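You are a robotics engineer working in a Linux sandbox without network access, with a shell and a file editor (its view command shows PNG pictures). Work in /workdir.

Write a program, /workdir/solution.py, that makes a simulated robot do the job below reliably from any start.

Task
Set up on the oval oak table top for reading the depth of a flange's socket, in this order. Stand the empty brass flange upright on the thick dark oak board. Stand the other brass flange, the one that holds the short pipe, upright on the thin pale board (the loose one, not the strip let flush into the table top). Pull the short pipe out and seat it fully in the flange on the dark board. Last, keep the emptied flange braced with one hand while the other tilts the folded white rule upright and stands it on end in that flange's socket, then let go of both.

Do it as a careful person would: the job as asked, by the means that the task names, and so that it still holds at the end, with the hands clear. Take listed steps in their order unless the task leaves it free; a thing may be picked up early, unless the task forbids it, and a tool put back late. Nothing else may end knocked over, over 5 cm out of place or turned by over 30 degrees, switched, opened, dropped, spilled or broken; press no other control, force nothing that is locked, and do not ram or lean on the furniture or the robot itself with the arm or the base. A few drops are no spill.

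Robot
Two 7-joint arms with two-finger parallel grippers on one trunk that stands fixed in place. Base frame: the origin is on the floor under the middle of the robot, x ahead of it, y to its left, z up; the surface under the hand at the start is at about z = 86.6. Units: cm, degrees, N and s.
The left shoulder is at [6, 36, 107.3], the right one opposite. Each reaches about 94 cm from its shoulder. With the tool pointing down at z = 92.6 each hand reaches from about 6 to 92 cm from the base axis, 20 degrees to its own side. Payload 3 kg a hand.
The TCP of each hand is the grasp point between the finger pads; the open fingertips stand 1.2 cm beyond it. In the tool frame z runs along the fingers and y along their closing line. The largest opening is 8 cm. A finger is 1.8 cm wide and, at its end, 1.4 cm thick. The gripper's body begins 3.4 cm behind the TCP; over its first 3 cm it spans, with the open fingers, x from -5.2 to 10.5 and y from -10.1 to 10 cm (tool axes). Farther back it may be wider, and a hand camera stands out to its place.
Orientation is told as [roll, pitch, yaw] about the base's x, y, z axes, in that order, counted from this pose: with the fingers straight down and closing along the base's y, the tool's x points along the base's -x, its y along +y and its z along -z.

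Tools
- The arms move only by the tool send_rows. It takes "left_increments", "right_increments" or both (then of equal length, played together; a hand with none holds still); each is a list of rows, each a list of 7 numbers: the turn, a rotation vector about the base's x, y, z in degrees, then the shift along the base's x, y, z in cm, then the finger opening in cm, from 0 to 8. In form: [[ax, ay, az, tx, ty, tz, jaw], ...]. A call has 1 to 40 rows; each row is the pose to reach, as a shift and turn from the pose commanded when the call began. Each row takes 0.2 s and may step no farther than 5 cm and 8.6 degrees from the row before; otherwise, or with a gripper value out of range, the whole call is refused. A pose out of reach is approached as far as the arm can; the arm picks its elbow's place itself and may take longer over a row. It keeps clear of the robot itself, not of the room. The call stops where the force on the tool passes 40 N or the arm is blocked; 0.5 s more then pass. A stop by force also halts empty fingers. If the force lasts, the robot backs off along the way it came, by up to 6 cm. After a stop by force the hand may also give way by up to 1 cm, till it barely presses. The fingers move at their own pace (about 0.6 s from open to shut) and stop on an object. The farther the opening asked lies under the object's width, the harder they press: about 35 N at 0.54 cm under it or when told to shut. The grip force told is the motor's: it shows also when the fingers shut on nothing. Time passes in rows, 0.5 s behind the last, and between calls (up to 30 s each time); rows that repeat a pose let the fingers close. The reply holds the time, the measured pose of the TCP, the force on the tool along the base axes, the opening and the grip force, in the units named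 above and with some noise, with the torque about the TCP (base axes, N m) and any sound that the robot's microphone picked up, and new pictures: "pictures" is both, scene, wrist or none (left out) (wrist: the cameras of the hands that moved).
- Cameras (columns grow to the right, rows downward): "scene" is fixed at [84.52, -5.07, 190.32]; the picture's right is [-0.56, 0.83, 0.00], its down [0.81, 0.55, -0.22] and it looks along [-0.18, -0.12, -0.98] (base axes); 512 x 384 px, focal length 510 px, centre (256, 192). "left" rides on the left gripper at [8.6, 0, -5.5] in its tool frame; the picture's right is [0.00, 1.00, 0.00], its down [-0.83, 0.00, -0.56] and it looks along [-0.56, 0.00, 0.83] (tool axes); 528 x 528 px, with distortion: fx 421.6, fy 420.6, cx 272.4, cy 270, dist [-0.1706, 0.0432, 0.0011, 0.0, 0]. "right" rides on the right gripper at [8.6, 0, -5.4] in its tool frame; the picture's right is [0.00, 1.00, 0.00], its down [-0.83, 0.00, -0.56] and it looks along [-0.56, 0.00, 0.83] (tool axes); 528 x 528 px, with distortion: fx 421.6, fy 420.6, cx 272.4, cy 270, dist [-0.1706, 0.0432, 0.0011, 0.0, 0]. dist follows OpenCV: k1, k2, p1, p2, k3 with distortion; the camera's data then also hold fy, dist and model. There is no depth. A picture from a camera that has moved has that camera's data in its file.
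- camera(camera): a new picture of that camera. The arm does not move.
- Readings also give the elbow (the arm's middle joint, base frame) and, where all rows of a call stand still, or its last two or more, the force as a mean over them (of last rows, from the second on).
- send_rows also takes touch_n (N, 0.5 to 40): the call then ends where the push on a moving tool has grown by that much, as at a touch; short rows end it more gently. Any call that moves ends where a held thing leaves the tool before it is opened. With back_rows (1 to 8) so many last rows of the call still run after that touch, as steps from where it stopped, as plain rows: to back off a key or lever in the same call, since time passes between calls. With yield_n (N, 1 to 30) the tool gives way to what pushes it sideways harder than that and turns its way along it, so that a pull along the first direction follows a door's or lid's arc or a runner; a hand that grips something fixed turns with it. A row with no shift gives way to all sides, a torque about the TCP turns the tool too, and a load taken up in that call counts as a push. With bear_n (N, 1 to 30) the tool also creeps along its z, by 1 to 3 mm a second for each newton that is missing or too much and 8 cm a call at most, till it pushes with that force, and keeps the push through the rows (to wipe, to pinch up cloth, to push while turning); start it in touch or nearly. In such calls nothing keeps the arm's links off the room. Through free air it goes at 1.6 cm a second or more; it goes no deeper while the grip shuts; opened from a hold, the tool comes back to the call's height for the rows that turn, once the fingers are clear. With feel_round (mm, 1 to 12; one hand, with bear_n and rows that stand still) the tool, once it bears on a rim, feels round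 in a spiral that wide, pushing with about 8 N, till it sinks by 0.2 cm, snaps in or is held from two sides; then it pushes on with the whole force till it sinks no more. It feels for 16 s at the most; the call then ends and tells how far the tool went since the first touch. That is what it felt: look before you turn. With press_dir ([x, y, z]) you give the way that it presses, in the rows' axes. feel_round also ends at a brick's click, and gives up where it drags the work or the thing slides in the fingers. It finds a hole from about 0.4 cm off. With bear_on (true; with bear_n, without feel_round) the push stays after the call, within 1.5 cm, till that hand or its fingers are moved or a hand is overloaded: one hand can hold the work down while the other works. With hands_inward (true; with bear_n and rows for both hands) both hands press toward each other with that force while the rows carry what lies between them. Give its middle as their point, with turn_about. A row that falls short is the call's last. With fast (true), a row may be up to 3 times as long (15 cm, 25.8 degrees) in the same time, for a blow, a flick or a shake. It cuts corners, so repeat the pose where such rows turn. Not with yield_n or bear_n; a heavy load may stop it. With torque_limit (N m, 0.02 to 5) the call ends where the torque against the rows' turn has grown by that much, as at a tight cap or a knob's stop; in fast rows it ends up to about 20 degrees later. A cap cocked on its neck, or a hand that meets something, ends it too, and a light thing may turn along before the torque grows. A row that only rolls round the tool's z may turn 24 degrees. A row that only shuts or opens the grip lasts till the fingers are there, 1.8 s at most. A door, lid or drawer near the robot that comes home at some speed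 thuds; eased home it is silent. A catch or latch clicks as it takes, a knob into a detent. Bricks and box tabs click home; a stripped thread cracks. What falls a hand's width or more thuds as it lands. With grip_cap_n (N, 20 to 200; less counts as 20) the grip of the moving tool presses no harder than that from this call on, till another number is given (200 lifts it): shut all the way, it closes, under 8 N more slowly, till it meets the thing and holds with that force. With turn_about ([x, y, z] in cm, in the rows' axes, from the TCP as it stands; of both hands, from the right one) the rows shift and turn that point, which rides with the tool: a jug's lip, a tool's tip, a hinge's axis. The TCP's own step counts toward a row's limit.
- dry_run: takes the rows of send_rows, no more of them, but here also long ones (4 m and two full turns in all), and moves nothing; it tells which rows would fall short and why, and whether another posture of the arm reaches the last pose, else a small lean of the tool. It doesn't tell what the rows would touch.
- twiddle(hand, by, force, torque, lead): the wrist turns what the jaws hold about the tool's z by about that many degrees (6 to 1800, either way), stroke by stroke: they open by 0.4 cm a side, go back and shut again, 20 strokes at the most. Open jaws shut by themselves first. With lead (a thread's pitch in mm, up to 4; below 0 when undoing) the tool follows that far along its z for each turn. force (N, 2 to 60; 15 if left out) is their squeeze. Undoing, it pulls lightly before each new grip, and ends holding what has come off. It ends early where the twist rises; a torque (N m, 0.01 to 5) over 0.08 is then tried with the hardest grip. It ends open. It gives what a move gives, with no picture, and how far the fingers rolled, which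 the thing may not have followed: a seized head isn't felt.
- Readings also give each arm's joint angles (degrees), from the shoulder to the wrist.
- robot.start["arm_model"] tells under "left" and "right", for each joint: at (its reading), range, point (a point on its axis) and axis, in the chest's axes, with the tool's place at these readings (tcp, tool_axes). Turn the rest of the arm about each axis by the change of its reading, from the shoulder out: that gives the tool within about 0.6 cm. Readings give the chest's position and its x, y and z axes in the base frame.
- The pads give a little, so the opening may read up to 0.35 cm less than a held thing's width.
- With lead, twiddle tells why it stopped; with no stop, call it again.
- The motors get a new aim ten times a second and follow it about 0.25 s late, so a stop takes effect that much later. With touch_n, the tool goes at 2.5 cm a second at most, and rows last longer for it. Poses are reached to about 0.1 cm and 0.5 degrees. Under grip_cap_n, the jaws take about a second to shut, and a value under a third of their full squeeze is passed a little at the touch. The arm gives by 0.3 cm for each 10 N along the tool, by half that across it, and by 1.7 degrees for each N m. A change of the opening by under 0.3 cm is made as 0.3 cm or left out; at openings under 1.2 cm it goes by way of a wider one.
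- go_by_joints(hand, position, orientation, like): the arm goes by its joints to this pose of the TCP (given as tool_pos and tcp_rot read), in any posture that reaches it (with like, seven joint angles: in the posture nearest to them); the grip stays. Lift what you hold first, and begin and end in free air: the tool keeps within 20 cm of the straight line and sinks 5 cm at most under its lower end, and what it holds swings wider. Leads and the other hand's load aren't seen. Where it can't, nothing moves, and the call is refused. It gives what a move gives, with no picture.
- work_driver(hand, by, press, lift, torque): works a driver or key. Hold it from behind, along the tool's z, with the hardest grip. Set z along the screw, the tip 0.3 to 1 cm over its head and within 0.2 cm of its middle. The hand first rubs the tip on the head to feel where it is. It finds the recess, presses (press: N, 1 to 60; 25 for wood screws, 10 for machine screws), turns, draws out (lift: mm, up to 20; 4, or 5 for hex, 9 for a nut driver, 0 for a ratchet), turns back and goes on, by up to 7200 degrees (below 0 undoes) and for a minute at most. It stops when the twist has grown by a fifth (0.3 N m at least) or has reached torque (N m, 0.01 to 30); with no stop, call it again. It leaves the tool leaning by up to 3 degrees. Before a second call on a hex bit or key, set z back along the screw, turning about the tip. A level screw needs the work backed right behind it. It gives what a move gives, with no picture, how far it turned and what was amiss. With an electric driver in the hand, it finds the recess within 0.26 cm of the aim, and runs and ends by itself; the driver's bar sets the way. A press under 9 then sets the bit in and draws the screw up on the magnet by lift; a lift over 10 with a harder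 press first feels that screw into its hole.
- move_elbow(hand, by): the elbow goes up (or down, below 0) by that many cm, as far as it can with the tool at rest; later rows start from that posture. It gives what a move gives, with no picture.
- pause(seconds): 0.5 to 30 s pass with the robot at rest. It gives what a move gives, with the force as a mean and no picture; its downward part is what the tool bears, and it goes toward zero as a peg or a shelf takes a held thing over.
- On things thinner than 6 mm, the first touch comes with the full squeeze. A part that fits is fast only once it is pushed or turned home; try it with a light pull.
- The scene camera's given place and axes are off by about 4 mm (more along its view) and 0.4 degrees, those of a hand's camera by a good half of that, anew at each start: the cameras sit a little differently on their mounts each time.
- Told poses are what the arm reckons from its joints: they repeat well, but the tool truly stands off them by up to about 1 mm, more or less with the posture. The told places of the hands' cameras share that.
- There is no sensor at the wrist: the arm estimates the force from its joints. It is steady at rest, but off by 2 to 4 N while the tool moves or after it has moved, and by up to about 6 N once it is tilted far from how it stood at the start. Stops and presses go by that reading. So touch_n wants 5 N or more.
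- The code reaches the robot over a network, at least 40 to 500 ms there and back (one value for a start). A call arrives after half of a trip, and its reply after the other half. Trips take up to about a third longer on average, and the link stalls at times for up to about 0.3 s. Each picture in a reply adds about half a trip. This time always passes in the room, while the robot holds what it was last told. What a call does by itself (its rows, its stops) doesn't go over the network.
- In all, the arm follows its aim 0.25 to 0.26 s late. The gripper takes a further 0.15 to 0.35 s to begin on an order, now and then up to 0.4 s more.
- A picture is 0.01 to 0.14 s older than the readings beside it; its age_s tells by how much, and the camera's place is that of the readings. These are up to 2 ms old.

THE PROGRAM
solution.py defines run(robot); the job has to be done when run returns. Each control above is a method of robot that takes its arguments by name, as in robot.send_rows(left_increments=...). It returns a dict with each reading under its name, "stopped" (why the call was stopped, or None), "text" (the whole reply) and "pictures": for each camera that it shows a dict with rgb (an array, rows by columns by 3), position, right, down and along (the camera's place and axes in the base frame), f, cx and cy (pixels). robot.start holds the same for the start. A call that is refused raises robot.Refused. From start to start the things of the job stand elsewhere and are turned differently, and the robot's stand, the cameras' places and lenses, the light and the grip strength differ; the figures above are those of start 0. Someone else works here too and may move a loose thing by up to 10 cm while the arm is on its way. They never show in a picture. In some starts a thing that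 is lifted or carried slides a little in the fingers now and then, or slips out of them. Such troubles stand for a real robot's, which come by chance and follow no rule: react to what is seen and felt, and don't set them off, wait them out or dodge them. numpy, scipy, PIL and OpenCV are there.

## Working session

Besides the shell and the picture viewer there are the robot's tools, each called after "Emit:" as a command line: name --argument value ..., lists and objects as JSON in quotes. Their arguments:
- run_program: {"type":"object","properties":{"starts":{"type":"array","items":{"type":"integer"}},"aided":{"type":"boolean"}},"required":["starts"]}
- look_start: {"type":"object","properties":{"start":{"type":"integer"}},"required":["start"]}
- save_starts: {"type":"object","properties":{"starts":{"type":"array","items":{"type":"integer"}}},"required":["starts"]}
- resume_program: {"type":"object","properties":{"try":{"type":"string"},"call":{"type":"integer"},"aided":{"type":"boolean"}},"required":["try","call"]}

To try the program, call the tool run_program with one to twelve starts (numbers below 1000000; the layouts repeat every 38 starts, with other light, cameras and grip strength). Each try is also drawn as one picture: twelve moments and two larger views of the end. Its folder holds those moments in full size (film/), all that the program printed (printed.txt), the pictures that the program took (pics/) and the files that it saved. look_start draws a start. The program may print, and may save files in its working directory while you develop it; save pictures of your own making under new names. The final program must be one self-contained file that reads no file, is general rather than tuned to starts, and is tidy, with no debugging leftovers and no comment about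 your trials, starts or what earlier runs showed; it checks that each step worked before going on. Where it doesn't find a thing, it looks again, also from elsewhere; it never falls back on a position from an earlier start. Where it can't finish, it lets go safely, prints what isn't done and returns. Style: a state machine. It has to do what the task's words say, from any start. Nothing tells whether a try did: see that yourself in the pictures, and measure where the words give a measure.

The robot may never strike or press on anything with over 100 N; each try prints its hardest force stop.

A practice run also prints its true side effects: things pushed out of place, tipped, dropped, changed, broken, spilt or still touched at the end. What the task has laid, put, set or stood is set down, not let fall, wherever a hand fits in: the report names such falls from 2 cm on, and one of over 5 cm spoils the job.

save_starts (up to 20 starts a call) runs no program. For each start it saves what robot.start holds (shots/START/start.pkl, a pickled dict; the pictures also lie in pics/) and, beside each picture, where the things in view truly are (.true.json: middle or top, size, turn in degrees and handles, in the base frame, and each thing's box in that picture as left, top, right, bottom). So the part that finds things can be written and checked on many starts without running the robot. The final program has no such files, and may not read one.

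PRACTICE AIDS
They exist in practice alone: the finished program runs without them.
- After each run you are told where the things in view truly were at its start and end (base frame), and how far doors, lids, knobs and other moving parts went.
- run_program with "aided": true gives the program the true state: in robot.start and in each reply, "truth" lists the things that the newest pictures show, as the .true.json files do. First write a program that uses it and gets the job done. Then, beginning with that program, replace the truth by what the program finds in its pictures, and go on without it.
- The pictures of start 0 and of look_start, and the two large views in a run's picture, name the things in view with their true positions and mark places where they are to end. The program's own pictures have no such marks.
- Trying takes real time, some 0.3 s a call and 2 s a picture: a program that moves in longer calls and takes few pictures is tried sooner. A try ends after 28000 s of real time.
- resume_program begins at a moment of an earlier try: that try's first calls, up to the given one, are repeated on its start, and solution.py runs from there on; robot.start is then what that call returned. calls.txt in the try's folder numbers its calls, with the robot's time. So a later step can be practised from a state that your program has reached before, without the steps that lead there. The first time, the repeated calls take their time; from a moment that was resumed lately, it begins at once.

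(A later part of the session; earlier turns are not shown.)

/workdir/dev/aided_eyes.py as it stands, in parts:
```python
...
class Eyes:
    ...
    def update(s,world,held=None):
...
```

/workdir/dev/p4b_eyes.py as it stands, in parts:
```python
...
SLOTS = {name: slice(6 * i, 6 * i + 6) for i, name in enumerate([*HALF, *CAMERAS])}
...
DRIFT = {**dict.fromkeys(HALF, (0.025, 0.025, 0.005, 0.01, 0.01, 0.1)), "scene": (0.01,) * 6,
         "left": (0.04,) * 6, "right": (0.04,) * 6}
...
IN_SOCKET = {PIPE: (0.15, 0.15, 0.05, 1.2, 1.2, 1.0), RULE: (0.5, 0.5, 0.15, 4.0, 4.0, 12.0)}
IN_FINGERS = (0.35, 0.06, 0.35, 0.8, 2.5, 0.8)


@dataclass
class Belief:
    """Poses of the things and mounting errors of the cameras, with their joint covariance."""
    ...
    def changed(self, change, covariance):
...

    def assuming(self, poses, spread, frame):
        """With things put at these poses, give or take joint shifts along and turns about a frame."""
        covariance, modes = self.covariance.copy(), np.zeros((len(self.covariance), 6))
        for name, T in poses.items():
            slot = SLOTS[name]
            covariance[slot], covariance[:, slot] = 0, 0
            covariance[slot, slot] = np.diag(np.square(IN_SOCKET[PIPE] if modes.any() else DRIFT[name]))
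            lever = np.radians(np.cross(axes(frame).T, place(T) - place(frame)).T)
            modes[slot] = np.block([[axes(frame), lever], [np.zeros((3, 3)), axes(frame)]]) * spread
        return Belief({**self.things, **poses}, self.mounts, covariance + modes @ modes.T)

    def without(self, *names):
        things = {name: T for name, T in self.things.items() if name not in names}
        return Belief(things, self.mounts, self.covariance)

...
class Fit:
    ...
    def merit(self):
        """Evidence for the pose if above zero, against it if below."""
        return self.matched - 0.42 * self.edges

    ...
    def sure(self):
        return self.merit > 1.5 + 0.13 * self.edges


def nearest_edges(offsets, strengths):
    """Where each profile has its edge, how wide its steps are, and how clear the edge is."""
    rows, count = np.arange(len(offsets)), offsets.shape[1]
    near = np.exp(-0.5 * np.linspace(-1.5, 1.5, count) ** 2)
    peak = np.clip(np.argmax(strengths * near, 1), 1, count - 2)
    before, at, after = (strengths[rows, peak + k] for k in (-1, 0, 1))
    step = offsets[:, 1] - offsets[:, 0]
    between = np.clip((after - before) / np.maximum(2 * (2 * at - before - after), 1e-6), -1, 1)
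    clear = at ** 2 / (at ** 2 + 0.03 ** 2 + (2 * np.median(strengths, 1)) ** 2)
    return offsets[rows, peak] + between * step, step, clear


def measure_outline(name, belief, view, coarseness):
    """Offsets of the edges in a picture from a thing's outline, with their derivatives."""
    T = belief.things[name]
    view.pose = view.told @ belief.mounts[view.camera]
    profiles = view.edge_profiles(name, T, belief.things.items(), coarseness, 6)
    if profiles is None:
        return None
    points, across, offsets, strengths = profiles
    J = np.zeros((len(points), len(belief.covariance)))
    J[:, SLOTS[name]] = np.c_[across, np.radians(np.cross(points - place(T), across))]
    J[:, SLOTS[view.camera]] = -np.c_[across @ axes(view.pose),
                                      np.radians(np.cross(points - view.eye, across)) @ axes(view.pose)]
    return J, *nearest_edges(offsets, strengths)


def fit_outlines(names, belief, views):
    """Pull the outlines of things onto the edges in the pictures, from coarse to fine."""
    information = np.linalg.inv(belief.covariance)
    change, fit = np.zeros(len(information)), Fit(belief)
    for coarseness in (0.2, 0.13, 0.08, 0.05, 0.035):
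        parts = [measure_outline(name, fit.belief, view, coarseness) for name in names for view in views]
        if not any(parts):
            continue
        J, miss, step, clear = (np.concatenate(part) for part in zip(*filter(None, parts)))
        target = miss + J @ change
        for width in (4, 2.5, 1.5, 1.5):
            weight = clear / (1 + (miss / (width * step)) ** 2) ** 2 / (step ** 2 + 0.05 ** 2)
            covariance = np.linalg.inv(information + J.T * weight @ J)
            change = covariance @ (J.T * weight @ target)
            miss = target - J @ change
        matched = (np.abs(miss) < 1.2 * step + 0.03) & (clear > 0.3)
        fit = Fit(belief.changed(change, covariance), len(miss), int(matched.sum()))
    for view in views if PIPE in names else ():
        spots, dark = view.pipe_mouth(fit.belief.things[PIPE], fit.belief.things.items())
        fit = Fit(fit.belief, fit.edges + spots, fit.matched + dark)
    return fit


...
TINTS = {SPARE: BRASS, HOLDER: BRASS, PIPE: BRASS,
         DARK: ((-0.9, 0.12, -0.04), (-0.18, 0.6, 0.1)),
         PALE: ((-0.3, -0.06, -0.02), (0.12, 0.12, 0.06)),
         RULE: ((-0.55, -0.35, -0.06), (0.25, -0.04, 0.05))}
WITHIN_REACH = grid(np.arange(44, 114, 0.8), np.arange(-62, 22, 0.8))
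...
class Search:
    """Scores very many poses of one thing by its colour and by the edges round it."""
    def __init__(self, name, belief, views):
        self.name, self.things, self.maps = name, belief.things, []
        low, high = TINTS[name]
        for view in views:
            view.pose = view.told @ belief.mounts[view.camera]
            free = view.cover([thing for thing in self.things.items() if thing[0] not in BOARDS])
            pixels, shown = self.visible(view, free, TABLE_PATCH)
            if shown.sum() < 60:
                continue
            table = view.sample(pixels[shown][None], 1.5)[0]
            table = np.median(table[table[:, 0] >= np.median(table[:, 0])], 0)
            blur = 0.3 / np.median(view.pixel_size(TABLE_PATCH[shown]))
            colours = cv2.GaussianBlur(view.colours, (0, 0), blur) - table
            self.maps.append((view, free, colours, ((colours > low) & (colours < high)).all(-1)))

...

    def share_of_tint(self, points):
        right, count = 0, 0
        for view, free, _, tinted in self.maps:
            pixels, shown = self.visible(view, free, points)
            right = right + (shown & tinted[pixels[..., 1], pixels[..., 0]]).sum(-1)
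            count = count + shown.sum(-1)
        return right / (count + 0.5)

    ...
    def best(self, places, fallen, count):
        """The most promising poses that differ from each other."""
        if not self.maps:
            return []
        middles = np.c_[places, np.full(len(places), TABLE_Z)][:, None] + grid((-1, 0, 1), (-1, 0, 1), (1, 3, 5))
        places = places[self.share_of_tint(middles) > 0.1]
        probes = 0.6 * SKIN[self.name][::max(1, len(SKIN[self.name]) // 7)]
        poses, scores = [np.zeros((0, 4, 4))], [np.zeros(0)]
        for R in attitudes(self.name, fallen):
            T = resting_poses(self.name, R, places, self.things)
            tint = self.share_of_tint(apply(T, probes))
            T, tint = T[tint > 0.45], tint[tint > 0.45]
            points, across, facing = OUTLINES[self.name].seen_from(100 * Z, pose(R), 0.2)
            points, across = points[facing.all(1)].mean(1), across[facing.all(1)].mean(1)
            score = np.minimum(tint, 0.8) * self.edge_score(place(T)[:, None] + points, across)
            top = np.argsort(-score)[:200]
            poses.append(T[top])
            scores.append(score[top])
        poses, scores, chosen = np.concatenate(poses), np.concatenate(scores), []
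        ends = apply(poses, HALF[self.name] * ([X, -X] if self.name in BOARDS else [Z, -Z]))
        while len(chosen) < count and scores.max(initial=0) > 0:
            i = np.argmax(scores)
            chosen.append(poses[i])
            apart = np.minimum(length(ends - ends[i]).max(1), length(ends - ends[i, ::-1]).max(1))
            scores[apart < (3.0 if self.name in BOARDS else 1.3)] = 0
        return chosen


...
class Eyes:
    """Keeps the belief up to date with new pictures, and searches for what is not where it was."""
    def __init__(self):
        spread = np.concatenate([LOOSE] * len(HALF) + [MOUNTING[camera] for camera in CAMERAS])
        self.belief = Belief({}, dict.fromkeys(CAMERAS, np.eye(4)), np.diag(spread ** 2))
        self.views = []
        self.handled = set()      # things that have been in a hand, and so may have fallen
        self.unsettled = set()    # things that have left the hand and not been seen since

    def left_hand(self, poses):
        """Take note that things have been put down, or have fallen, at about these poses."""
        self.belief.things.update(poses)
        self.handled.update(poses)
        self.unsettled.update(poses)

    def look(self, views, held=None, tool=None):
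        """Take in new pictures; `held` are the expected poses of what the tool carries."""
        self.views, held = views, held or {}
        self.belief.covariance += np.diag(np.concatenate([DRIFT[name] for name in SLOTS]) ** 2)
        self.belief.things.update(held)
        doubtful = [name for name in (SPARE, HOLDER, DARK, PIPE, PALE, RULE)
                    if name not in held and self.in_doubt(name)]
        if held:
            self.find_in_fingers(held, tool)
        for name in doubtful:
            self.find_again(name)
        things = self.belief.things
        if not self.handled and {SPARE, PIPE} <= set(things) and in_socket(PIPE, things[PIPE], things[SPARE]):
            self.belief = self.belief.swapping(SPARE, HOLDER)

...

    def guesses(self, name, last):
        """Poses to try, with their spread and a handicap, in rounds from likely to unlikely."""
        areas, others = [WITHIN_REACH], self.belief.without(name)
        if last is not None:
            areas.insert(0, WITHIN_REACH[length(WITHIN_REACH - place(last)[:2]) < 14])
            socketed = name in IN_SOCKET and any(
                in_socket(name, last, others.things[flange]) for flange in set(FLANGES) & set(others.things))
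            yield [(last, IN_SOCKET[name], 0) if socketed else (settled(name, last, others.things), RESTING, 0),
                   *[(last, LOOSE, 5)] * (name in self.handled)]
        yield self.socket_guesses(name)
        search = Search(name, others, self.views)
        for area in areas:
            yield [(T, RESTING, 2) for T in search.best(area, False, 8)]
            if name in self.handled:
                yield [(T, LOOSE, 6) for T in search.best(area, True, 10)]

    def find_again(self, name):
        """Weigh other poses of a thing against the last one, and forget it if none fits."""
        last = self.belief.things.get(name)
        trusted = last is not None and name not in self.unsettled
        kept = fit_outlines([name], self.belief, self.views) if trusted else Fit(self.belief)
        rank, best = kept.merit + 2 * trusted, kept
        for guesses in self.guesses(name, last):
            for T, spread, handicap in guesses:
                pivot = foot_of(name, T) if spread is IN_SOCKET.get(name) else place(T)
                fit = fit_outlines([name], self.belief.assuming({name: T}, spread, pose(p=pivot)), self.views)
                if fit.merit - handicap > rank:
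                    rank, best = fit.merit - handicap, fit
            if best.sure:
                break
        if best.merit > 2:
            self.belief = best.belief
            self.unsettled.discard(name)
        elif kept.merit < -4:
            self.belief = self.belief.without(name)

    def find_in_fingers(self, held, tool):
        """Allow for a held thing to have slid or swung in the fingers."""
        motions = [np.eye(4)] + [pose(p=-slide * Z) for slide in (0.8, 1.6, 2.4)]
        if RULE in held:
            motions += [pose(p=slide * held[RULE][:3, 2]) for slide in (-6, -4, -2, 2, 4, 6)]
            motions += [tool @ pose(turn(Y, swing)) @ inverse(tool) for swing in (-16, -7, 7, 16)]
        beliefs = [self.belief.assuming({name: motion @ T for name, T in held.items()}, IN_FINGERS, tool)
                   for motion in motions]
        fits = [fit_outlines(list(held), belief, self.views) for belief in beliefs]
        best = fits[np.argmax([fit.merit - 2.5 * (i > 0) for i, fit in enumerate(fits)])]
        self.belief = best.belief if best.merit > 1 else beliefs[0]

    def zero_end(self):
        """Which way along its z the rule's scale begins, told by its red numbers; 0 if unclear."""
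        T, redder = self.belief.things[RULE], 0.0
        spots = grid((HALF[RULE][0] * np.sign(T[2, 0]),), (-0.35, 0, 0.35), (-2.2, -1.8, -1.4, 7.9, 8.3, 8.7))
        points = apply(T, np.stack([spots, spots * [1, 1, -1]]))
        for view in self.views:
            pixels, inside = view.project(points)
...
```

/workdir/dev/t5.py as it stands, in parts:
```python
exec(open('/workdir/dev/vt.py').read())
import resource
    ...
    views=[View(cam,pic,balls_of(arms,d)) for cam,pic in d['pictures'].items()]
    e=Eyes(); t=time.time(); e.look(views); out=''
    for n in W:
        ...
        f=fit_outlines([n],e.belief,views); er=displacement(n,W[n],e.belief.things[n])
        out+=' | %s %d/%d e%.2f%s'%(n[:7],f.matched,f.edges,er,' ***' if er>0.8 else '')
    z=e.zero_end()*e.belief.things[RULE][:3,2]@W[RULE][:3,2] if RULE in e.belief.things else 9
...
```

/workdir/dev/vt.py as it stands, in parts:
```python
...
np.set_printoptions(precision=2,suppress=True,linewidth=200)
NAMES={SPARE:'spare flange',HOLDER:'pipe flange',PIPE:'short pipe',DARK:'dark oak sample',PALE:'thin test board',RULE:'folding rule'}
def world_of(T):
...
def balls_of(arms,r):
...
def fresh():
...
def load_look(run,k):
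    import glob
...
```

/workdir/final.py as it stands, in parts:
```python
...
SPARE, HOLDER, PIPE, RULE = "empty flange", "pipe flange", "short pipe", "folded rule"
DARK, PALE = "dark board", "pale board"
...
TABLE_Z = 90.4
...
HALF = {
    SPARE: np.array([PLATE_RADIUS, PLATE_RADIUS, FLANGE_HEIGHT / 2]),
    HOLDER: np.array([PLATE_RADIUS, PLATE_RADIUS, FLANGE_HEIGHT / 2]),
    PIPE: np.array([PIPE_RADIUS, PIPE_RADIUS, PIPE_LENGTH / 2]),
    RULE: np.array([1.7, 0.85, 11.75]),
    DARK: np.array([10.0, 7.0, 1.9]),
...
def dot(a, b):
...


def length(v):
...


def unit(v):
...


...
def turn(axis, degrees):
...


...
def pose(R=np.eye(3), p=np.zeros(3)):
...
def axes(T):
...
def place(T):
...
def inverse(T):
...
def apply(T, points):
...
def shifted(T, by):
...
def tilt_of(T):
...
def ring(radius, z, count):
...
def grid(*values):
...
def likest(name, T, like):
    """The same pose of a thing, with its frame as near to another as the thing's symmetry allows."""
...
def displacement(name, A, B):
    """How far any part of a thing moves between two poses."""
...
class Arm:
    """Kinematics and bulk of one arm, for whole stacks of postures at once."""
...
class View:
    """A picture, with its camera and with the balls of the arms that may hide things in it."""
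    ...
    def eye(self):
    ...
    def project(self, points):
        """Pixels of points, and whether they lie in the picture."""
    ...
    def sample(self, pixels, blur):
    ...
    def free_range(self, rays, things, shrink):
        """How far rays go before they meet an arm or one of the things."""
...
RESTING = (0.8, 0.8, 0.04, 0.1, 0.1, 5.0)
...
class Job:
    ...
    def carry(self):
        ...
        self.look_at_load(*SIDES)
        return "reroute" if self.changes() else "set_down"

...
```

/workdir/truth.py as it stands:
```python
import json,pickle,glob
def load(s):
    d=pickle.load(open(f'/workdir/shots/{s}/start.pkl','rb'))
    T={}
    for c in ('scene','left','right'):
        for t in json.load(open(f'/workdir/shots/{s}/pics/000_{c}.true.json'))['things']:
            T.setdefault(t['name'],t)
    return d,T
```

View /workdir/view/look.png

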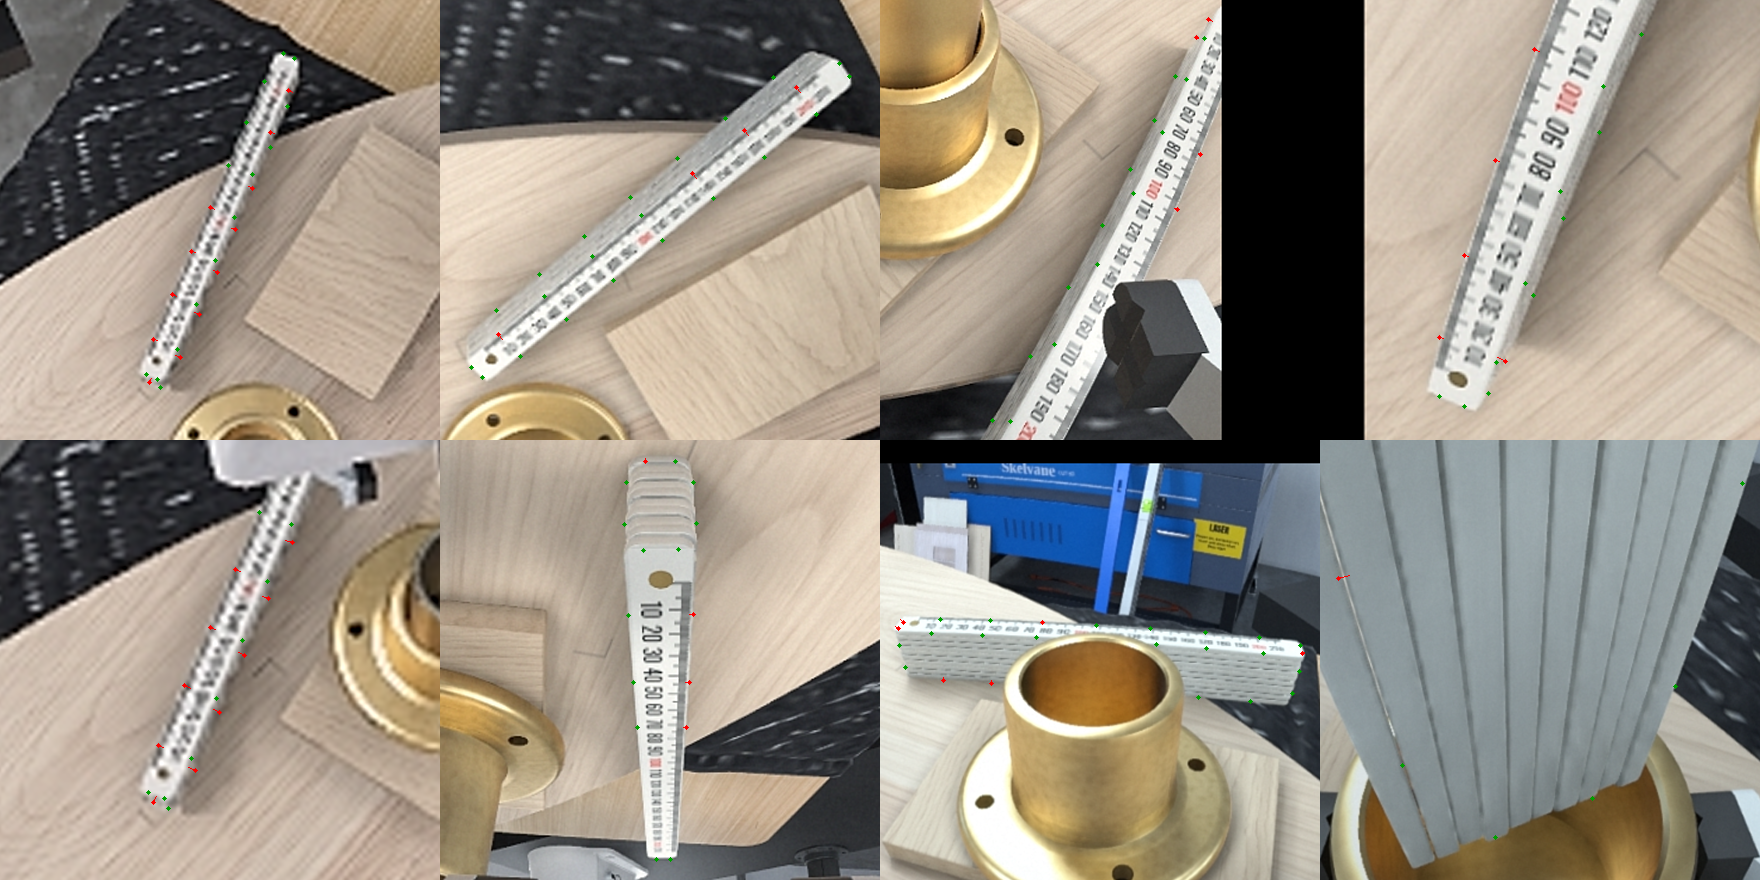

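```bash
cd /workdir && cp -r dev /tmp/dev_bak1 && python3 - <<'EOF'
import re
p='/workdir/dev/p4b_eyes.py'; s=open(p).read()
a=s.index('def nearest_edges'); b=s.index('def measure_outline')
s=s[:a]+'''def edge_peaks(offsets, strengths):
    """Where each profile has edges, how strong and clear they are, and how wide its steps are."""
    before, at, after = strengths[:, :-2], strengths[:, 1:-1], strengths[:, 2:]
    step = offsets[:, 1:2] - offsets[:, :1]
    between = np.clip((after - before) / np.maximum(2 * (2 * at - before - after), 1e-6), -1, 1)
    at = at * ((at >= before) & (at > after))
    clear = at ** 2 / (at ** 2 + 0.03 ** 2 + (CLUTTER * np.quantile(strengths, QUANT, 1, keepdims=True)) ** 2)
    return offsets[:, 1:-1] + between * step, at, clear, step


'''+s[b:]
s=s.replace('*nearest_edges(offsets, strengths)','*edge_peaks(offsets, strengths)')
a=s.index('        J, miss, step, clear = (np'); b=s.index('    for view in views if PIPE in names')
s=s[:a]+'''        J, misses, strength, clear, step = (np.concatenate(part) for part in zip(*filter(None, parts)))
        targets = misses + (J @ change)[:, None]
        expected = 2.5 * np.sqrt(dot(J @ belief.covariance, J))[:, None] + 1.5 * step
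        trust, rows = clear / (1 + (targets / expected) ** 4), np.arange(len(J))
        for width in (4, 2.5, 1.5, 1.5):
            weights = trust / (1 + (misses / (width * step)) ** 2) ** 2
            peak = np.argmax(weights * strength ** POWER, 1)
            weight = (weights / (step ** 2 + 0.05 ** 2))[rows, peak]
            covariance = np.linalg.inv(information + J.T * weight @ J)
            change = covariance @ (J.T * weight @ targets[rows, peak])
            misses = targets - (J @ change)[:, None]
        matched = ((np.abs(misses) < 1.2 * step + 0.03) & (clear > 0.3) & (strength > RIVAL * strength.max(1, keepdims=True))).any(1)
        fit = Fit(belief.changed(change, covariance), len(J), int(matched.sum()))
'''+s[b:]
s=s.replace('IN_FINGERS = (0.35, 0.06, 0.35, 0.8, 2.5, 0.8)','''IN_FINGERS = (0.35, 0.06, 0.35, 0.8, 2.5, 0.8)
STILL_IN_FINGERS = (0.04, 0.03, 0.04, 0.2, 0.4, 0.2)
CLUTTER, QUANT, POWER, RIVAL = 2.0, 0.4, 0.5, 0.3''')
a=s.index('    def assuming'); b=s.index('    def without')
s=s[:a]+'''    def loosened(self, names, spread, frame):
        """With things unsure by further joint shifts along and turns about a frame."""
        modes = np.zeros((len(self.covariance), 6))
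        for name in names:
            lever = np.radians(np.cross(axes(frame).T, place(self.things[name]) - place(frame)).T)
            modes[SLOTS[name]] = np.block([[axes(frame), lever], [np.zeros((3, 3)), axes(frame)]]) * spread
        return Belief(self.things, self.mounts, self.covariance + modes @ modes.T)

    def assuming(self, poses, spread, frame):
        """With things put at these poses, whatever was known of them; the first carries the others."""
        covariance = self.covariance.copy()
        for i, name in enumerate(poses):
            slot = SLOTS[name]
            covariance[slot], covariance[:, slot] = 0, 0
            covariance[slot, slot] = np.diag(np.square(IN_SOCKET[PIPE] if i else DRIFT[name]))
        return Belief({**self.things, **poses}, self.mounts, covariance).loosened(poses, spread, frame)

    def carrying(self, poses):
        """With things moved to these poses, and what is known of them turned along."""
        turned = np.eye(len(self.covariance))
        for name, T in poses.items():
            turned[SLOTS[name], SLOTS[name]] = np.kron(np.eye(2), axes(T) @ axes(self.things[name]).T)
        return Belief({**self.things, **poses}, self.mounts, turned @ self.covariance @ turned.T)

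'''+s[b:]
s=s.replace('''        self.unsettled = set()    # things that have left the hand and not been seen since
''','''        self.unsettled = set()    # things that have left the hand and not been seen since
        self.in_hand = False      # whether the last look was at something in the fingers
''')
s=s.replace('''        self.unsettled.update(poses)

    def look(self, views, held=None, tool=None):
        """Take in new pictures; `held` are the expected poses of what the tool carries."""
        self.views, held = views, held or {}
        self.belief.covariance += np.diag(np.concatenate([DRIFT[name] for name in SLOTS]) ** 2)
        self.belief.things.update(held)
''','''        self.unsettled.update(poses)
        self.in_hand = False

    def look(self, views, held=None, tool=None, everywhere=False):
        """Take in new pictures; `held` are the expected poses of what the tool carries."""
        self.views, held = views, held or {}
        self.belief = self.belief.carrying(held)
        self.belief.covariance += np.diag(np.concatenate([DRIFT[name] for name in SLOTS]) ** 2)
''')
s=s.replace('''            self.find_again(name)
        things''','''            self.find_again(name, everywhere)
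        things''')
s=s.replace('''    def guesses(self, name, last):
        """Poses to try, with their spread and a handicap, in rounds from likely to unlikely."""
        areas, others = [WITHIN_REACH], self.belief.without(name)''','''    def guesses(self, name, last, everywhere):
        """Poses to try, with their spread and a handicap, in rounds from likely to unlikely."""
        areas, others = [WITHIN_REACH] * everywhere, self.belief.without(name)''')
s=s.replace('''        search = Search(name, others, self.views)
        for area in areas:
''','''        for area in areas:
            search = Search(name, others, self.views)
''')
s=s.replace('def find_again(self, name):','def find_again(self, name, everywhere):').replace('self.guesses(name, last):','self.guesses(name, last, everywhere):')
a=s.index('    def find_in_fingers'); b=s.index('    def zero_end')
s=s[:a]+'''    def find_in_fingers(self, held, tool):
        """Allow for a held thing to have slid or swung in the fingers."""
        motions = [(pose(p=-slide * Z), 1 + slide / 2) for slide in (0, 0.8, 1.6, 2.4)]
        motions += [(tool @ pose(turn(Y, swing)) @ inverse(tool), 2.5) for swing in (-5, 5)]
        if RULE in held:
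            motions += [(pose(p=slide * held[RULE][:3, 2]), 3) for slide in (-6, -4, -2, 2, 4, 6)]
            motions += [(tool @ pose(turn(Y, swing)) @ inverse(tool), 3) for swing in (-18, -11, 11, 18)]
        options = [(self.belief.loosened(held, STILL_IN_FINGERS, tool), -1.5)] * self.in_hand
        options += [(self.belief.assuming({name: motion @ T for name, T in held.items()}, IN_FINGERS, tool), handicap)
                    for motion, handicap in motions]
        fits = [fit_outlines(list(held), belief, self.views) for belief, _ in options]
        best = fits[np.argmax([fit.merit - handicap for fit, (_, handicap) in zip(fits, options)])]
        self.belief, self.in_hand = best.belief if best.merit > 1 else options[0][0], True

'''+s[b:]
# table ring check
s=s.replace('''        low, high = TINTS[name]
        for view in views:''','''        for view in views:''')
s=s.replace('''            self.maps.append((view, free, colours, ((colours > low) & (colours < high)).all(-1)))''',
'''            tinted = [((colours > low) & (colours < high)).all(-1) for low, high in (TINTS[name], TINTS[PALE])]
            self.maps.append((view, free, colours, tinted))''')
s=s.replace('''    def share_of_tint(self, points):
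        right, count = 0, 0''','''    def share_of_tint(self, points, table=False):
        """How many of each set of points show the thing's colour, or that of the table top."""
        right, count = 0, 0''').replace('(shown & tinted[pixels[..., 1], pixels[..., 0]])','(shown & tinted[table][pixels[..., 1], pixels[..., 0]])')
s=s.replace('''        middles = np.c_[places, np.full(len(places), TABLE_Z)][:, None] + grid((-1, 0, 1), (-1, 0, 1), (1, 3, 5))
        places = places[self.share_of_tint(middles) > 0.1]
''','''        feet = np.c_[places, np.full(len(places), TABLE_Z)][:, None]
        around = np.concatenate([ring(5, 0, 8), ring(12, 0, 14)])
        places = places[(self.share_of_tint(feet + grid((-1, 0, 1), (-1, 0, 1), (1, 3, 5))) > 0.1)
                        & (self.share_of_tint(feet + around, table=True) > 0.15)]
''')
open(p,'w').write(s)
p='/workdir/dev/t5.py'; s=open(p).read(); open(p,'w').write(s.replace('e.look(views)','e.look(views,everywhere=True)'))
EOF
cat > dev/rp.py <<'EOF'
"""replay the looks of runs with the current vision"""
exec(open('/workdir/dev/vt.py').read())
import glob,os
for k,v in os.environ.items():
    if k.startswith('V_'): globals()[k[2:]]=eval(v)
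def replay(run,verbose):
    e=Eyes(); prev=None; n=len(glob.glob(f'/workdir/runs/{run}*/look*.pkl')); agains=[]; sup={n:[0,0] for n in HALF}; bad=[]; rel=[]
    old=e.find_again
    def again(name,ev): agains.append((k,name[:6])); old(name,ev)
    e.find_again=again; washeld=set()
    for k in range(n):
        rec,pics,views,e0=load_look(run,k); held={}
        def moved(name,T):
            if name not in prev or name not in e.belief.things: return T
            mine=likest(name,e.belief.things[name],prev[name]); e.belief.things[name]=mine
            if not e.in_hand: return T
            return T@inverse(prev[name])@mine
        for name,T in (rec['held'] or {}).items(): held[name]=moved(name,T)
        if not held and (washeld or e0.unsettled-e.unsettled):
            e.left_hand({nm:moved(nm,e0.belief.things[nm]) for nm in washeld|e0.unsettled if nm in e0.belief.things})
        washeld=set(held)
        e.look(views,held,rec['tool'],rec['state']=='survey'); prev=rec['after']; s=''; err={}
        for nm,T in e.belief.things.items():
            f=fit_outlines([nm],e.belief,views); sup[nm][0]+=f.matched; sup[nm][1]+=f.edges; s+=' | %s %d/%d'%(nm.split()[nm in(PIPE,RULE)][:5],f.matched,f.edges)
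            if NAMES[nm] in rec['truth']:
                d=place(T)-rec['truth'][NAMES[nm]]['centre']-[0,0,0.04]; err[nm]=d; s+=' e%.2f'%length(d)
                if length(d)>0.45: bad.append((k,nm[:6],round(float(length(d)),1)))
        if PIPE in held and SPARE in err and PIPE in err and rec['state'] in('carry','set_down'): rel.append((k,(err[PIPE]-err[SPARE]).round(2).tolist(),round(float(tilt_of(e.belief.things[PIPE])),1),rec['truth']['short pipe']['tilt']))
        if verbose: print(k,rec['state'],s)
    print(run,'support',' '.join('%s %.2f'%(nm[:6],a/max(b,1)) for nm,(a,b) in sup.items()))
    print('  again',[a for a in agains if a[0]]); print('  bad',bad); print('  pipe-flange',rel)
for run in sys.argv[1:]:
    if run!='-v': replay(run,'-v' in sys.argv)
EOF
export OMP_NUM_THREADS=1 OPENBLAS_NUM_THREADS=1; (python3 dev/rp.py 009_start2 > /tmp/a.txt 2>&1 &  python3 dev/rp.py 009_start3 > /tmp/b.txt 2>&1; wait); cat /tmp/a.txt /tmp/b.txt
```

```text
009_start2 support empty  0.85 pipe f 0.87 short  0.97 folded 0.89 dark b 0.98 pale b 0.84
  again [(5, 'empty '), (10, 'pipe f'), (10, 'short '), (16, 'empty '), (19, 'empty '), (19, 'short '), (21, 'pale b'), (25, 'pale b'), (31, 'folded')]
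  bad []
  pipe-flange [(9, [-0.19, 0.22, -0.0], 0.8, 0), (14, [-0.08, 0.1, 0.09], 0.3, 0), (15, [-0.03, 0.07, 0.06], 0.3, 0), (16, [0.02, 0.08, 0.05], 3.1, 3), (17, [0.0, 0.04, 0.08], 3.7, 4), (18, [-0.04, 0.02, 0.09], 0.3, 0)]
009_start3 support empty  0.84 pipe f 0.91 short  0.92 folded 0.73 dark b 0.99 pale b 0.84
  again [(5, 'empty '), (6, 'folded'), (10, 'pipe f'), (10, 'short '), (12, 'folded'), (13, 'folded'), (15, 'folded'), (16, 'empty '), (27, 'short '), (28, 'short '), (30, 'folded'), (34, 'short '), (34, 'folded'), (38, 'pipe f'), (42, 'folded')]
  bad [(27, 'short ', 3.4), (28, 'short ', 3.4), (29, 'short ', 3.4)]
  pipe-flange [(9, [0.07, 0.09, -0.02], 0.7, 0), (14, [0.1, -0.04, 0.1], 0.4, 0), (15, [0.12, -0.02, 0.07], 0.3, 0), (16, [0.04, -0.0, -0.05], 4.9, 5), (17, [0.04, 0.03, 0.07], 5.2, 5), (18, [0.07, 0.03, 0.06], 0.8, 1), (19, [0.04, 0.02, -0.0], 0.8, 1), (20, [0.02, 0.01, 0.01], 0.8, 1), (21, [0.04, -0.02, 0.02], 2.2, 2), (22, [0.02, 0.03, 0.05], 3.9, 4), (23, [0.05, -0.07, 0.02], 3.9, 4), (24, [0.02, -0.06, 0.03], 2.4, 2), (25, [0.01, -0.01, 0.02], 4.5, 4), (26, [-0.01, -0.01, 0.02], 4.3, 4), (31, [-0.02, 0.0, 0.02], 0.5, 0), (32, [-0.01, 0.0, 0.05], 0.5, 0), (33, [0.01, 0.05, 0.08], 1.2, 1)]
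```

```bash
cd /workdir && cat > dev/t9.py <<'EOF'
exec(open('/workdir/dev/vt.py').read())
rng=np.random.default_rng(0); cases=[]
for run,ks in (('009_start2',(0,1,6,10,11,12,19,21,23,25)),('009_start3',(0,1,6,10,11,12,13,30,34,36,37))):
    for k in ks:
        rec,pics,views,e=load_look(run,k); 
        if k==0: e.look(views,everywhere=True)
        W=world_of(rec['truth']); B=e.belief
        for n in W:
            if n not in B.things or displacement(n,W[n],B.things[n])>1: B.things[n]=W[n]
        cases.append((views,B,[n for n in (SPARE,HOLDER,PALE,RULE) if n in W and n not in (rec['held'] or {})]))
for s in range(4,16):
    d,T=TR.load(s); W=world_of(T); arms={k:Arm(k,d) for k in('left','right')}
    views=[View(cam,pic,balls_of(arms,d)) for cam,pic in d['pictures'].items()]
    B=fresh()
    for n in W: B=B.assuming({n:W[n]},(0.1,0.1,0.04,0.1,0.1,1),W[n])
    B=fit_outlines(list(W),B,views).belief; cases.append((views,B,[SPARE,HOLDER,PALE,RULE]))
shifts=[[turn(Z,rng.uniform(0,360))@X*rng.uniform(3,8) for _ in range(3)] for c in cases]
for CLUTTER,QUANT,POWER,RIVAL in eval(sys.argv[1]):
    res={n:([],[],[]) for n in (SPARE,PALE,RULE)}
    for (views,B,names),sh in zip(cases,shifts):
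        for n in names:
            r=res[SPARE if n==HOLDER else n]; f=fit_outlines([n],B,views)
            if f.edges>=10: r[0].append(f.matched/f.edges)
            for v in sh[:2]:
                T=shifted(B.things[n],v); f=fit_outlines([n],B.assuming({n:T},RESTING,T),views)
                if f.edges>=10: r[1].append(f.matched/f.edges)
                B2=Belief({**B.things,n:T},B.mounts,B.covariance); f=fit_outlines([n],B2,views)
                if f.edges>=10: r[2].append(f.matched/f.edges)
    print((CLUTTER,QUANT,POWER,RIVAL),' '.join('| %s true %s loose %s tight %s'%(n[:5],np.percentile(r[0],[0,10,50]),np.percentile(r[1],[50,90,100]),np.percentile(r[2],[50,90,100])) for n,r in res.items()),flush=True)
EOF
export OMP_NUM_THREADS=1 OPENBLAS_NUM_THREADS=1; (python3 dev/t9.py "[(2,.4,.5,.3),(2,.4,.5,.15),(2,.25,.5,.15),(1.5,.4,.5,.2)]" > /tmp/a.txt 2>&1 &  python3 dev/t9.py "[(2,.5,.5,.5),(1,.4,.5,.1),(2,.4,0.2,.15),(2,.4,1,.15)]" > /tmp/b.txt 2>&1; wait); cat /tmp/a.txt /tmp/b.txt
```

```text
(2, 0.4, 0.5, 0.3) | empty true [0.41 0.79 0.89] loose [0.26 0.39 0.57] tight [0.17 0.29 0.42] | pale  true [0.55 0.64 0.93] loose [0.23 0.53 0.6 ] tight [0.1  0.25 0.41] | folde true [0.58 0.64 0.82] loose [0.33 0.58 0.89] tight [0.2  0.36 0.68]
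(2, 0.4, 0.5, 0.15) | empty true [0.44 0.83 0.89] loose [0.26 0.39 0.57] tight [0.17 0.29 0.42] | pale  true [0.55 0.64 0.93] loose [0.23 0.53 0.6 ] tight [0.1  0.25 0.41] | folde true [0.59 0.64 0.84] loose [0.33 0.58 0.89] tight [0.21 0.36 0.68]
(2, 0.25, 0.5, 0.15) | empty true [0.56 0.83 0.91] loose [0.3  0.45 0.62] tight [0.23 0.38 0.53] | pale  true [0.6  0.74 0.94] loose [0.29 0.57 0.67] tight [0.13 0.27 0.47] | folde true [0.62 0.64 0.86] loose [0.38 0.59 0.76] tight [0.26 0.42 0.69]
(1.5, 0.4, 0.5, 0.2) | empty true [0.56 0.82 0.91] loose [0.32 0.48 0.71] tight [0.24 0.39 0.55] | pale  true [0.6  0.74 0.95] loose [0.29 0.59 0.73] tight [0.13 0.27 0.53] | folde true [0.62 0.64 0.86] loose [0.38 0.61 0.79] tight [0.26 0.48 0.67]
(2, 0.5, 0.5, 0.5) | empty true [0.39 0.75 0.83] loose [0.2  0.32 0.49] tight [0.14 0.25 0.42] | pale  true [0.5  0.64 0.9 ] loose [0.19 0.5  0.6 ] tight [0.08 0.22 0.4 ] | folde true [0.49 0.54 0.72] loose [0.31 0.5  0.89] tight [0.15 0.31 0.61]
(1, 0.4, 0.5, 0.1) | empty true [0.59 0.83 0.91] loose [0.37 0.56 0.71] tight [0.3  0.46 0.55] | pale  true [0.68 0.82 0.95] loose [0.3  0.59 0.73] tight [0.16 0.33 0.53] | folde true [0.62 0.64 0.88] loose [0.45 0.65 0.76] tight [0.3  0.54 0.73]
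(2, 0.4, 0.2, 0.15) | empty true [0.44 0.83 0.89] loose [0.24 0.38 0.57] tight [0.18 0.29 0.42] | pale  true [0.5  0.64 0.93] loose [0.23 0.51 0.6 ] tight [0.11 0.25 0.41] | folde true [0.59 0.64 0.84] loose [0.35 0.59 0.77] tight [0.2  0.37 0.68]
(2, 0.4, 1, 0.15) | empty true [0.46 0.82 0.89] loose [0.25 0.37 0.56] tight [0.17 0.29 0.42] | pale  true [0.59 0.64 0.93] loose [0.23 0.53 0.6 ] tight [0.11 0.25 0.41] | folde true [0.59 0.65 0.85] loose [0.35 0.59 0.91] tight [0.21 0.37 0.68]
```

```bash
cd /workdir && python3 - <<'EOF'
p='/workdir/dev/p4b_eyes.py'; s=open(p).read()
s=s.replace('\nCLUTTER, QUANT, POWER, RIVAL = 2.0, 0.4, 0.5, 0.3','')
s=s.replace('(CLUTTER * np.quantile(strengths, QUANT, 1, keepdims=True))','(2 * np.quantile(strengths, 0.3, 1, keepdims=True))')
s=s.replace('weights * strength ** POWER','weights * np.sqrt(strength)')
s=s.replace(' & (strength > RIVAL * strength.max(1, keepdims=True))).any(1)',').any(1)')
s=s.replace('return self.matched - 0.42 * self.edges','return self.matched - 0.45 * self.edges')
s=s.replace('''        return self.merit > 1.5 + 0.13 * self.edges
''','''        return self.matched > 1.5 + 0.56 * self.edges

    @property
    def beyond_doubt(self):
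        return self.matched > 2.5 + 0.76 * self.edges
''')
s=s.replace('''            if best.sure:
                break
        if best.merit > 2:''','''            if best.beyond_doubt:
                break
        if best.merit > 2:''')
open(p,'w').write(s)
EOF
export OMP_NUM_THREADS=1 OPENBLAS_NUM_THREADS=1; (python3 dev/t5.py $(seq 0 19) > /tmp/a.txt 2>&1 &  python3 dev/t5.py $(seq 20 39) > /tmp/b.txt 2>&1; wait); cat /tmp/a.txt /tmp/b.txt | sed 's/empty f/E/;s/pipe fl/H/;s/short p/P/;s/folded /R/;s/dark bo/D/;s/pale bo/B/'
```

```text
0 11.8s  | E 44/49 e0.05 | H 47/52 e0.06 | P 29/29 e0.08 | D 57/57 e0.14 | B 46/49 e0.08 | R 44/52 e0.12 zero -1
1 13.1s  | E 56/59 e0.01 | H 40/45 e0.06 | P 29/31 e0.13 | D 52/52 e0.18 | B 53/53 e0.04 | R 40/48 e0.27 zero -1
2 13.1s  | E 37/39 e0.59 | H 33/37 e0.77 | P 13/14 e0.62 | D 39/40 e0.53 | B 39/43 e0.85 *** | R 30/39 e0.77 zero -1
3 11.6s  | E 56/58 e0.26 | H 35/35 e0.11 | P 29/29 e0.15 | D 52/52 e0.20 | B 61/63 e0.27 | R 49/58 e0.33 zero -1
4 8.9s  | E 45/50 e0.59 | H 45/49 e0.45 | P 33/34 e0.53 | D 47/48 e0.70 | B 56/57 e0.47 | R 64/68 e0.52 zero -1
5 8.4s  | E 40/43 e0.39 | H 35/39 e0.33 | P 21/22 e0.28 | D 52/52 e0.40 | B 51/51 e0.37 | R 36/39 e0.46 zero -1
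6 9.4s  | E 53/56 e0.33 | H 42/44 e0.30 | P 26/28 e0.35 | D 56/56 e0.53 | B 52/52 e0.34 | R 43/45 e0.32 zero -1
7 7.7s  | E 42/47 e0.36 | H 40/41 e0.49 | P 30/32 e0.44 | D 45/48 e0.49 | B 47/47 e0.47 | R 55/60 e0.52 zero -1
8 10.4s  | E 57/61 e0.23 | H 39/41 e0.32 | P 31/32 e0.35 | D 56/56 e0.33 | B 54/55 e0.22 | R 45/58 e0.16 zero 1
9 11.5s  | E 36/38 e0.26 | H 35/39 e0.30 | P 25/27 e0.38 | D 50/50 e0.37 | B 42/43 e0.27 | R 37/42 e0.18 zero -1
10 13.8s  | E 44/49 e0.17 | H 44/47 e0.09 | P 20/20 e0.10 | D 57/57 e0.13 | B 42/51 e0.21 | R 52/58 e0.34 zero -1
11 11.2s  | E 66/67 e0.22 | H 42/43 e0.33 | P 33/34 e0.28 | D 51/51 e0.36 | B 55/57 e0.22 | R 42/52 e0.08 zero -1
12 11.3s  | E 44/47 e0.17 | H 38/40 e0.09 | P 20/21 e0.21 | D 55/57 e0.28 | B 48/48 e0.12 | R 44/54 e0.20 zero -1
13 13.1s  | E 41/47 e0.10 | H 43/44 e0.14 | P 32/34 e0.14 | D 49/49 e0.25 | B 53/57 e0.17 | R 45/54 e0.22 zero -1
14 14.3s  | E 41/44 e0.42 | H 31/32 e0.52 | P 21/21 e0.54 | D 52/52 e0.50 | B 47/47 e0.40 | R 52/56 e0.32 zero -1
15 12.0s  | E 59/65 e0.14 | H 39/42 e0.18 | P 27/29 e0.21 | D 53/54 e0.15 | B 62/65 e0.07 | R 61/69 e0.13 zero -1
16 13.0s  | E 45/48 e0.19 | H 34/40 e0.23 | P 14/15 e0.21 | D 51/52 e0.40 | B 41/48 e0.11 | R 42/49 e0.16 zero -1
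17 12.2s  | E 49/50 e0.14 | H 37/38 e0.15 | P 17/17 e0.16 | D 50/50 e0.22 | B 49/51 e0.16 | R 40/54 e0.10 zero -1
18 13.7s  | E 41/43 e0.35 | H 25/26 e0.32 | P 16/16 e0.33 | D 49/51 e0.51 | B 48/48 e0.27 | R 47/56 e0.37 zero 0
19 13.4s  | E 71/73 e0.20 | H 41/43 e0.16 | P 33/34 e0.21 | D 58/59 e0.45 | B 54/55 e0.21 | R 52/63 e0.40 zero -1
179.296
20 9.8s  | E 38/39 e0.22 | H 34/34 e0.19 | P 18/18 e0.22 | D 56/57 e0.43 | B 26/31 e0.26 | R 42/58 e0.43 zero 0
21 9.6s  | E 48/51 e0.46 | H 34/39 e0.24 | P 24/25 e0.31 | D 43/45 e0.64 | B 44/45 e0.32 | R 52/60 e0.49 zero -1
22 9.8s  | E 58/62 e0.36 | H 49/54 e0.38 | P 31/31 e0.36 | D 57/59 e0.47 | B 58/61 e0.30 | R 53/64 e0.38 zero -1
23 11.1s  | E 49/53 e0.13 | H 45/48 e0.22 | P 27/28 e0.22 | D 52/52 e0.19 | B 54/57 e0.07 | R 49/54 e0.11 zero 0
24 9.7s  | E 61/61 e0.31 | H 37/40 e0.26 | P 34/34 e0.33 | D 51/52 e0.32 | B 47/50 e0.13 | R 48/56 e1.63 *** zero 1
25 9.5s  | E 41/45 e0.42 | H 40/42 e0.27 | P 25/25 e0.39 | D 48/54 e0.38 | B 41/42 e0.34 | R 48/56 e0.40 zero 0
26 12.9s  | E 51/52 e0.17 | H 35/41 e0.29 | P 24/25 e0.24 | D 57/57 e0.17 | B 44/47 e0.22 | R 50/58 e0.25 zero -1
27 9.2s  | E 60/62 e0.48 | H 41/42 e0.51 | P 32/34 e0.44 | D 57/57 e0.52 | B 65/65 e0.47 | R 52/56 e0.43 zero -1
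28 10.0s  | E 46/50 e0.43 | H 30/32 e0.43 | P 14/14 e0.52 | D 53/55 e0.56 | B 42/46 e0.38 | R 56/60 e0.21 zero -1
29 10.5s  | E 33/35 e0.52 | H 37/40 e0.52 | P 13/16 e0.53 | D 58/58 e0.38 | B 28/36 e0.46 | R 33/39 e0.42 zero 1
30 11.2s  | E 61/64 e0.24 | H 36/41 e0.19 | P 33/34 e0.24 | D 52/52 e0.48 | B 39/40 e0.33 | R 51/54 e0.36 zero -1
31 13.5s  | E 31/35 e0.19 | H 36/39 e0.29 | P 15/16 e0.32 | D 55/57 e0.30 | B 38/43 e0.19 | R 47/50 e0.23 zero -1
32 12.7s  | E 43/48 e0.27 | H 36/39 e0.18 | P 14/14 e0.23 | D 44/47 e0.38 | B 49/59 e0.32 | R 49/56 e0.33 zero -1
33 12.2s  | E 45/49 e0.08 | H 37/39 e0.07 | P 29/30 e0.07 | D 53/54 e0.27 | B 53/54 e0.15 | R 45/50 e0.29 zero -1
34 11.7s  | E 63/65 e0.17 | H 40/42 e0.25 | P 33/34 e0.28 | D 50/50 e0.12 | B 52/55 e0.17 | R 58/67 e0.18 zero -1
35 13.7s  | E 46/48 e0.55 | H 37/40 e0.98 *** | P 16/16 e0.74 | D 51/51 e0.75 | B 57/64 e0.48 | R 56/61 e0.48 zero -1
36 12.3s  | E 33/38 e0.16 | H 28/30 e0.40 | P 14/14 e0.32 | D 42/47 e0.40 | B 54/55 e0.22 | R 48/54 e0.09 zero -1
37 13.3s  | E 61/69 e0.24 | H 46/48 e0.43 | P 37/38 e0.38 | D 49/49 e0.30 | B 61/65 e0.24 | R 70/74 e0.23 zero -1
38 11.7s  | E 49/53 e0.08 | H 34/36 e0.37 | P 14/14 e0.20 | D 56/57 e0.22 | B 58/62 e0.10 | R 53/60 e0.16 zero -1
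39 11.3s  | E 47/49 e0.40 | H 39/42 e0.39 | P 23/24 e0.34 | D 39/39 e0.53 | B 41/44 e0.41 | R 51/56 e0.52 zero -1
175.164
```

```bash
cd /workdir && cat > dev/t10.py <<'EOF'
exec(open('/workdir/dev/vt.py').read())
rows=[]
for s in range(0,40):
    d,T=TR.load(s); W=world_of(T); arms={k:Arm(k,d) for k in('left','right')}
    views=[View(cam,pic,balls_of(arms,d)) for cam,pic in d['pictures'].items()]
    B=fresh()
    for n in W: B=B.assuming({n:W[n]},(0.1,0.1,0.04,0.1,0.1,1),W[n])
    B=fit_outlines(list(W),B,views).belief; T=B.things[RULE]; up=np.sign(T[2,0]); out=''
    for cue,(ys,zs,w) in dict(red=((-0.35,0,0.35),(-2.2,-1.8,-1.4,7.9,8.3,8.7),[0,1/2.4,-0.5]),band=((0.62*up,),np.linspace(-9,9,12),[1,0,0]),rivet=((0,),(-10.7,),[0,1,0])).items():
        spots=grid((1.7*up,),ys,zs); pts=apply(T,np.stack([spots,spots*[1,-1,-1]])); out+=' '+cue
        for v in views:
            v.pose=v.told@B.mounts[v.camera]; px,ins=v.project(pts); rays=pts-v.eye
            sh=(ins&(v.free_range(unit(rays),B.things.items(),0.3)>length(rays))).all(0); c=v.sample(px,0.7)@w
            out+=' %5.2f'%(((c[0]-c[1])*sh).sum()/len(sh))
    print(s,out)
    if s in (8,24,29):
        for v in views[:2]:
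            g=np.stack(np.meshgrid(np.linspace(-13,13,780),np.linspace(-1.5,1.5,90)),-1); p=apply(T,np.c_[np.full(90*780,1.7*up),g[...,1].ravel(),g[...,0].ravel()])
            rows.append(cv2.remap(cv2.cvtColor(d['pictures'][v.camera]['rgb'],cv2.COLOR_RGB2BGR),v.project(p)[0].reshape(90,780,2).astype(np.float32),None,cv2.INTER_CUBIC))
cv2.imwrite('/workdir/view/look.png',np.concatenate(rows))
EOF
export OMP_NUM_THREADS=1 OPENBLAS_NUM_THREADS=1; python3 dev/t10.py
```

```text
0  red  0.01  0.00  0.00 band  0.16  0.38  0.00 rivet -0.04  0.46  0.00
1  red  0.03  0.01  0.00 band  0.13  0.26  0.00 rivet -0.01  0.00  0.00
2  red  0.01  0.00  0.00 band  0.16  0.00  0.00 rivet  0.12  0.00  0.00
3  red  0.01 -0.00  0.00 band  0.19  0.29  0.00 rivet  0.12  0.27  0.00
4  red  0.01  0.01  0.00 band  0.08  0.34  0.00 rivet  0.03  0.44  0.00
5  red  0.01 -0.00  0.00 band  0.35  0.18  0.00 rivet  0.16  0.00  0.00
6  red  0.00 -0.00  0.00 band  0.35  0.18  0.00 rivet  0.16  0.00  0.00
7  red  0.01  0.00  0.00 band  0.39  0.10  0.00 rivet  0.15  0.13  0.00
8  red -0.00 -0.00  0.00 band  0.10  0.30  0.00 rivet  0.06  0.30  0.00
9  red  0.01  0.00  0.00 band  0.10  0.09  0.00 rivet  0.07  0.00  0.00
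10  red  0.00  0.00  0.00 band -0.03  0.23  0.00 rivet  0.02  0.25  0.00
11  red  0.00  0.00  0.00 band  0.29  0.34  0.00 rivet  0.20  0.37  0.00
12  red  0.01  0.00  0.00 band  0.06  0.30  0.00 rivet -0.00  0.35  0.00
13  red  0.01 -0.00  0.00 band  0.30  0.15  0.00 rivet  0.18  0.21  0.00
14  red  0.01  0.01  0.00 band  0.14  0.38  0.00 rivet  0.03  0.45  0.00
15  red  0.02  0.00  0.00 band  0.01  0.16  0.00 rivet  0.03  0.03  0.00
16  red  0.01 -0.00  0.00 band  0.06  0.34  0.00 rivet -0.00  0.00  0.00
17  red  0.01  0.00  0.00 band  0.12  0.35  0.00 rivet  0.02  0.47  0.00
18  red -0.00 -0.00  0.00 band  0.16  0.33  0.00 rivet  0.17  0.36  0.00
19  red  0.01  0.01  0.00 band  0.16  0.40  0.00 rivet  0.01  0.54  0.00
20  red -0.00  0.00  0.00 band  0.09  0.35  0.00 rivet  0.07  0.47  0.00
21  red  0.01  0.01  0.00 band  0.05  0.21  0.00 rivet  0.03  0.39  0.00
22  red  0.00  0.00  0.00 band  0.16  0.29  0.00 rivet  0.16  0.33  0.00
23  red  0.00 -0.00  0.00 band  0.13  0.33  0.00 rivet  0.03  0.37  0.00
24  red  0.01  0.00  0.00 band  0.08  0.24  0.00 rivet -0.01  0.55  0.00
25  red -0.00 -0.00  0.00 band  0.10  0.19  0.00 rivet  0.12  0.28  0.00
26  red  0.01  0.00  0.00 band  0.18  0.25  0.00 rivet  0.13  0.00  0.00
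27  red  0.01 -0.00  0.00 band  0.34  0.29  0.00 rivet  0.22  0.04  0.00
28  red  0.02  0.00  0.00 band  0.19  0.11  0.00 rivet  0.19  0.00  0.00
29  red -0.01  0.00  0.00 band  0.21  0.00  0.00 rivet  0.27  0.00  0.00
30  red  0.00 -0.00  0.00 band  0.08  0.17  0.00 rivet  0.08  0.00  0.00
31  red  0.01 -0.00  0.00 band  0.16  0.30  0.00 rivet  0.05  0.00  0.00
32  red  0.01  0.00  0.00 band  0.11  0.32  0.00 rivet  0.02  0.36  0.00
33  red  0.01  0.00  0.00 band  0.04  0.00  0.02 rivet  0.03  0.00  0.00
34  red  0.02  0.00  0.00 band  0.11  0.39  0.00 rivet  0.08  0.00  0.00
35  red  0.01  0.00  0.00 band  0.26  0.20  0.00 rivet  0.15  0.15  0.00
36  red  0.01  0.00  0.00 band  0.06  0.19  0.00 rivet  0.09  0.00  0.00
37  red  0.01  0.00  0.00 band  0.12  0.24  0.04 rivet  0.10  0.23  0.00
38  red  0.01  0.00  0.00 band  0.09  0.32  0.00 rivet -0.02  0.38  0.00
39  red  0.01  0.00  0.00 band  0.15  0.36  0.00 rivet  0.08  0.58  0.00
```

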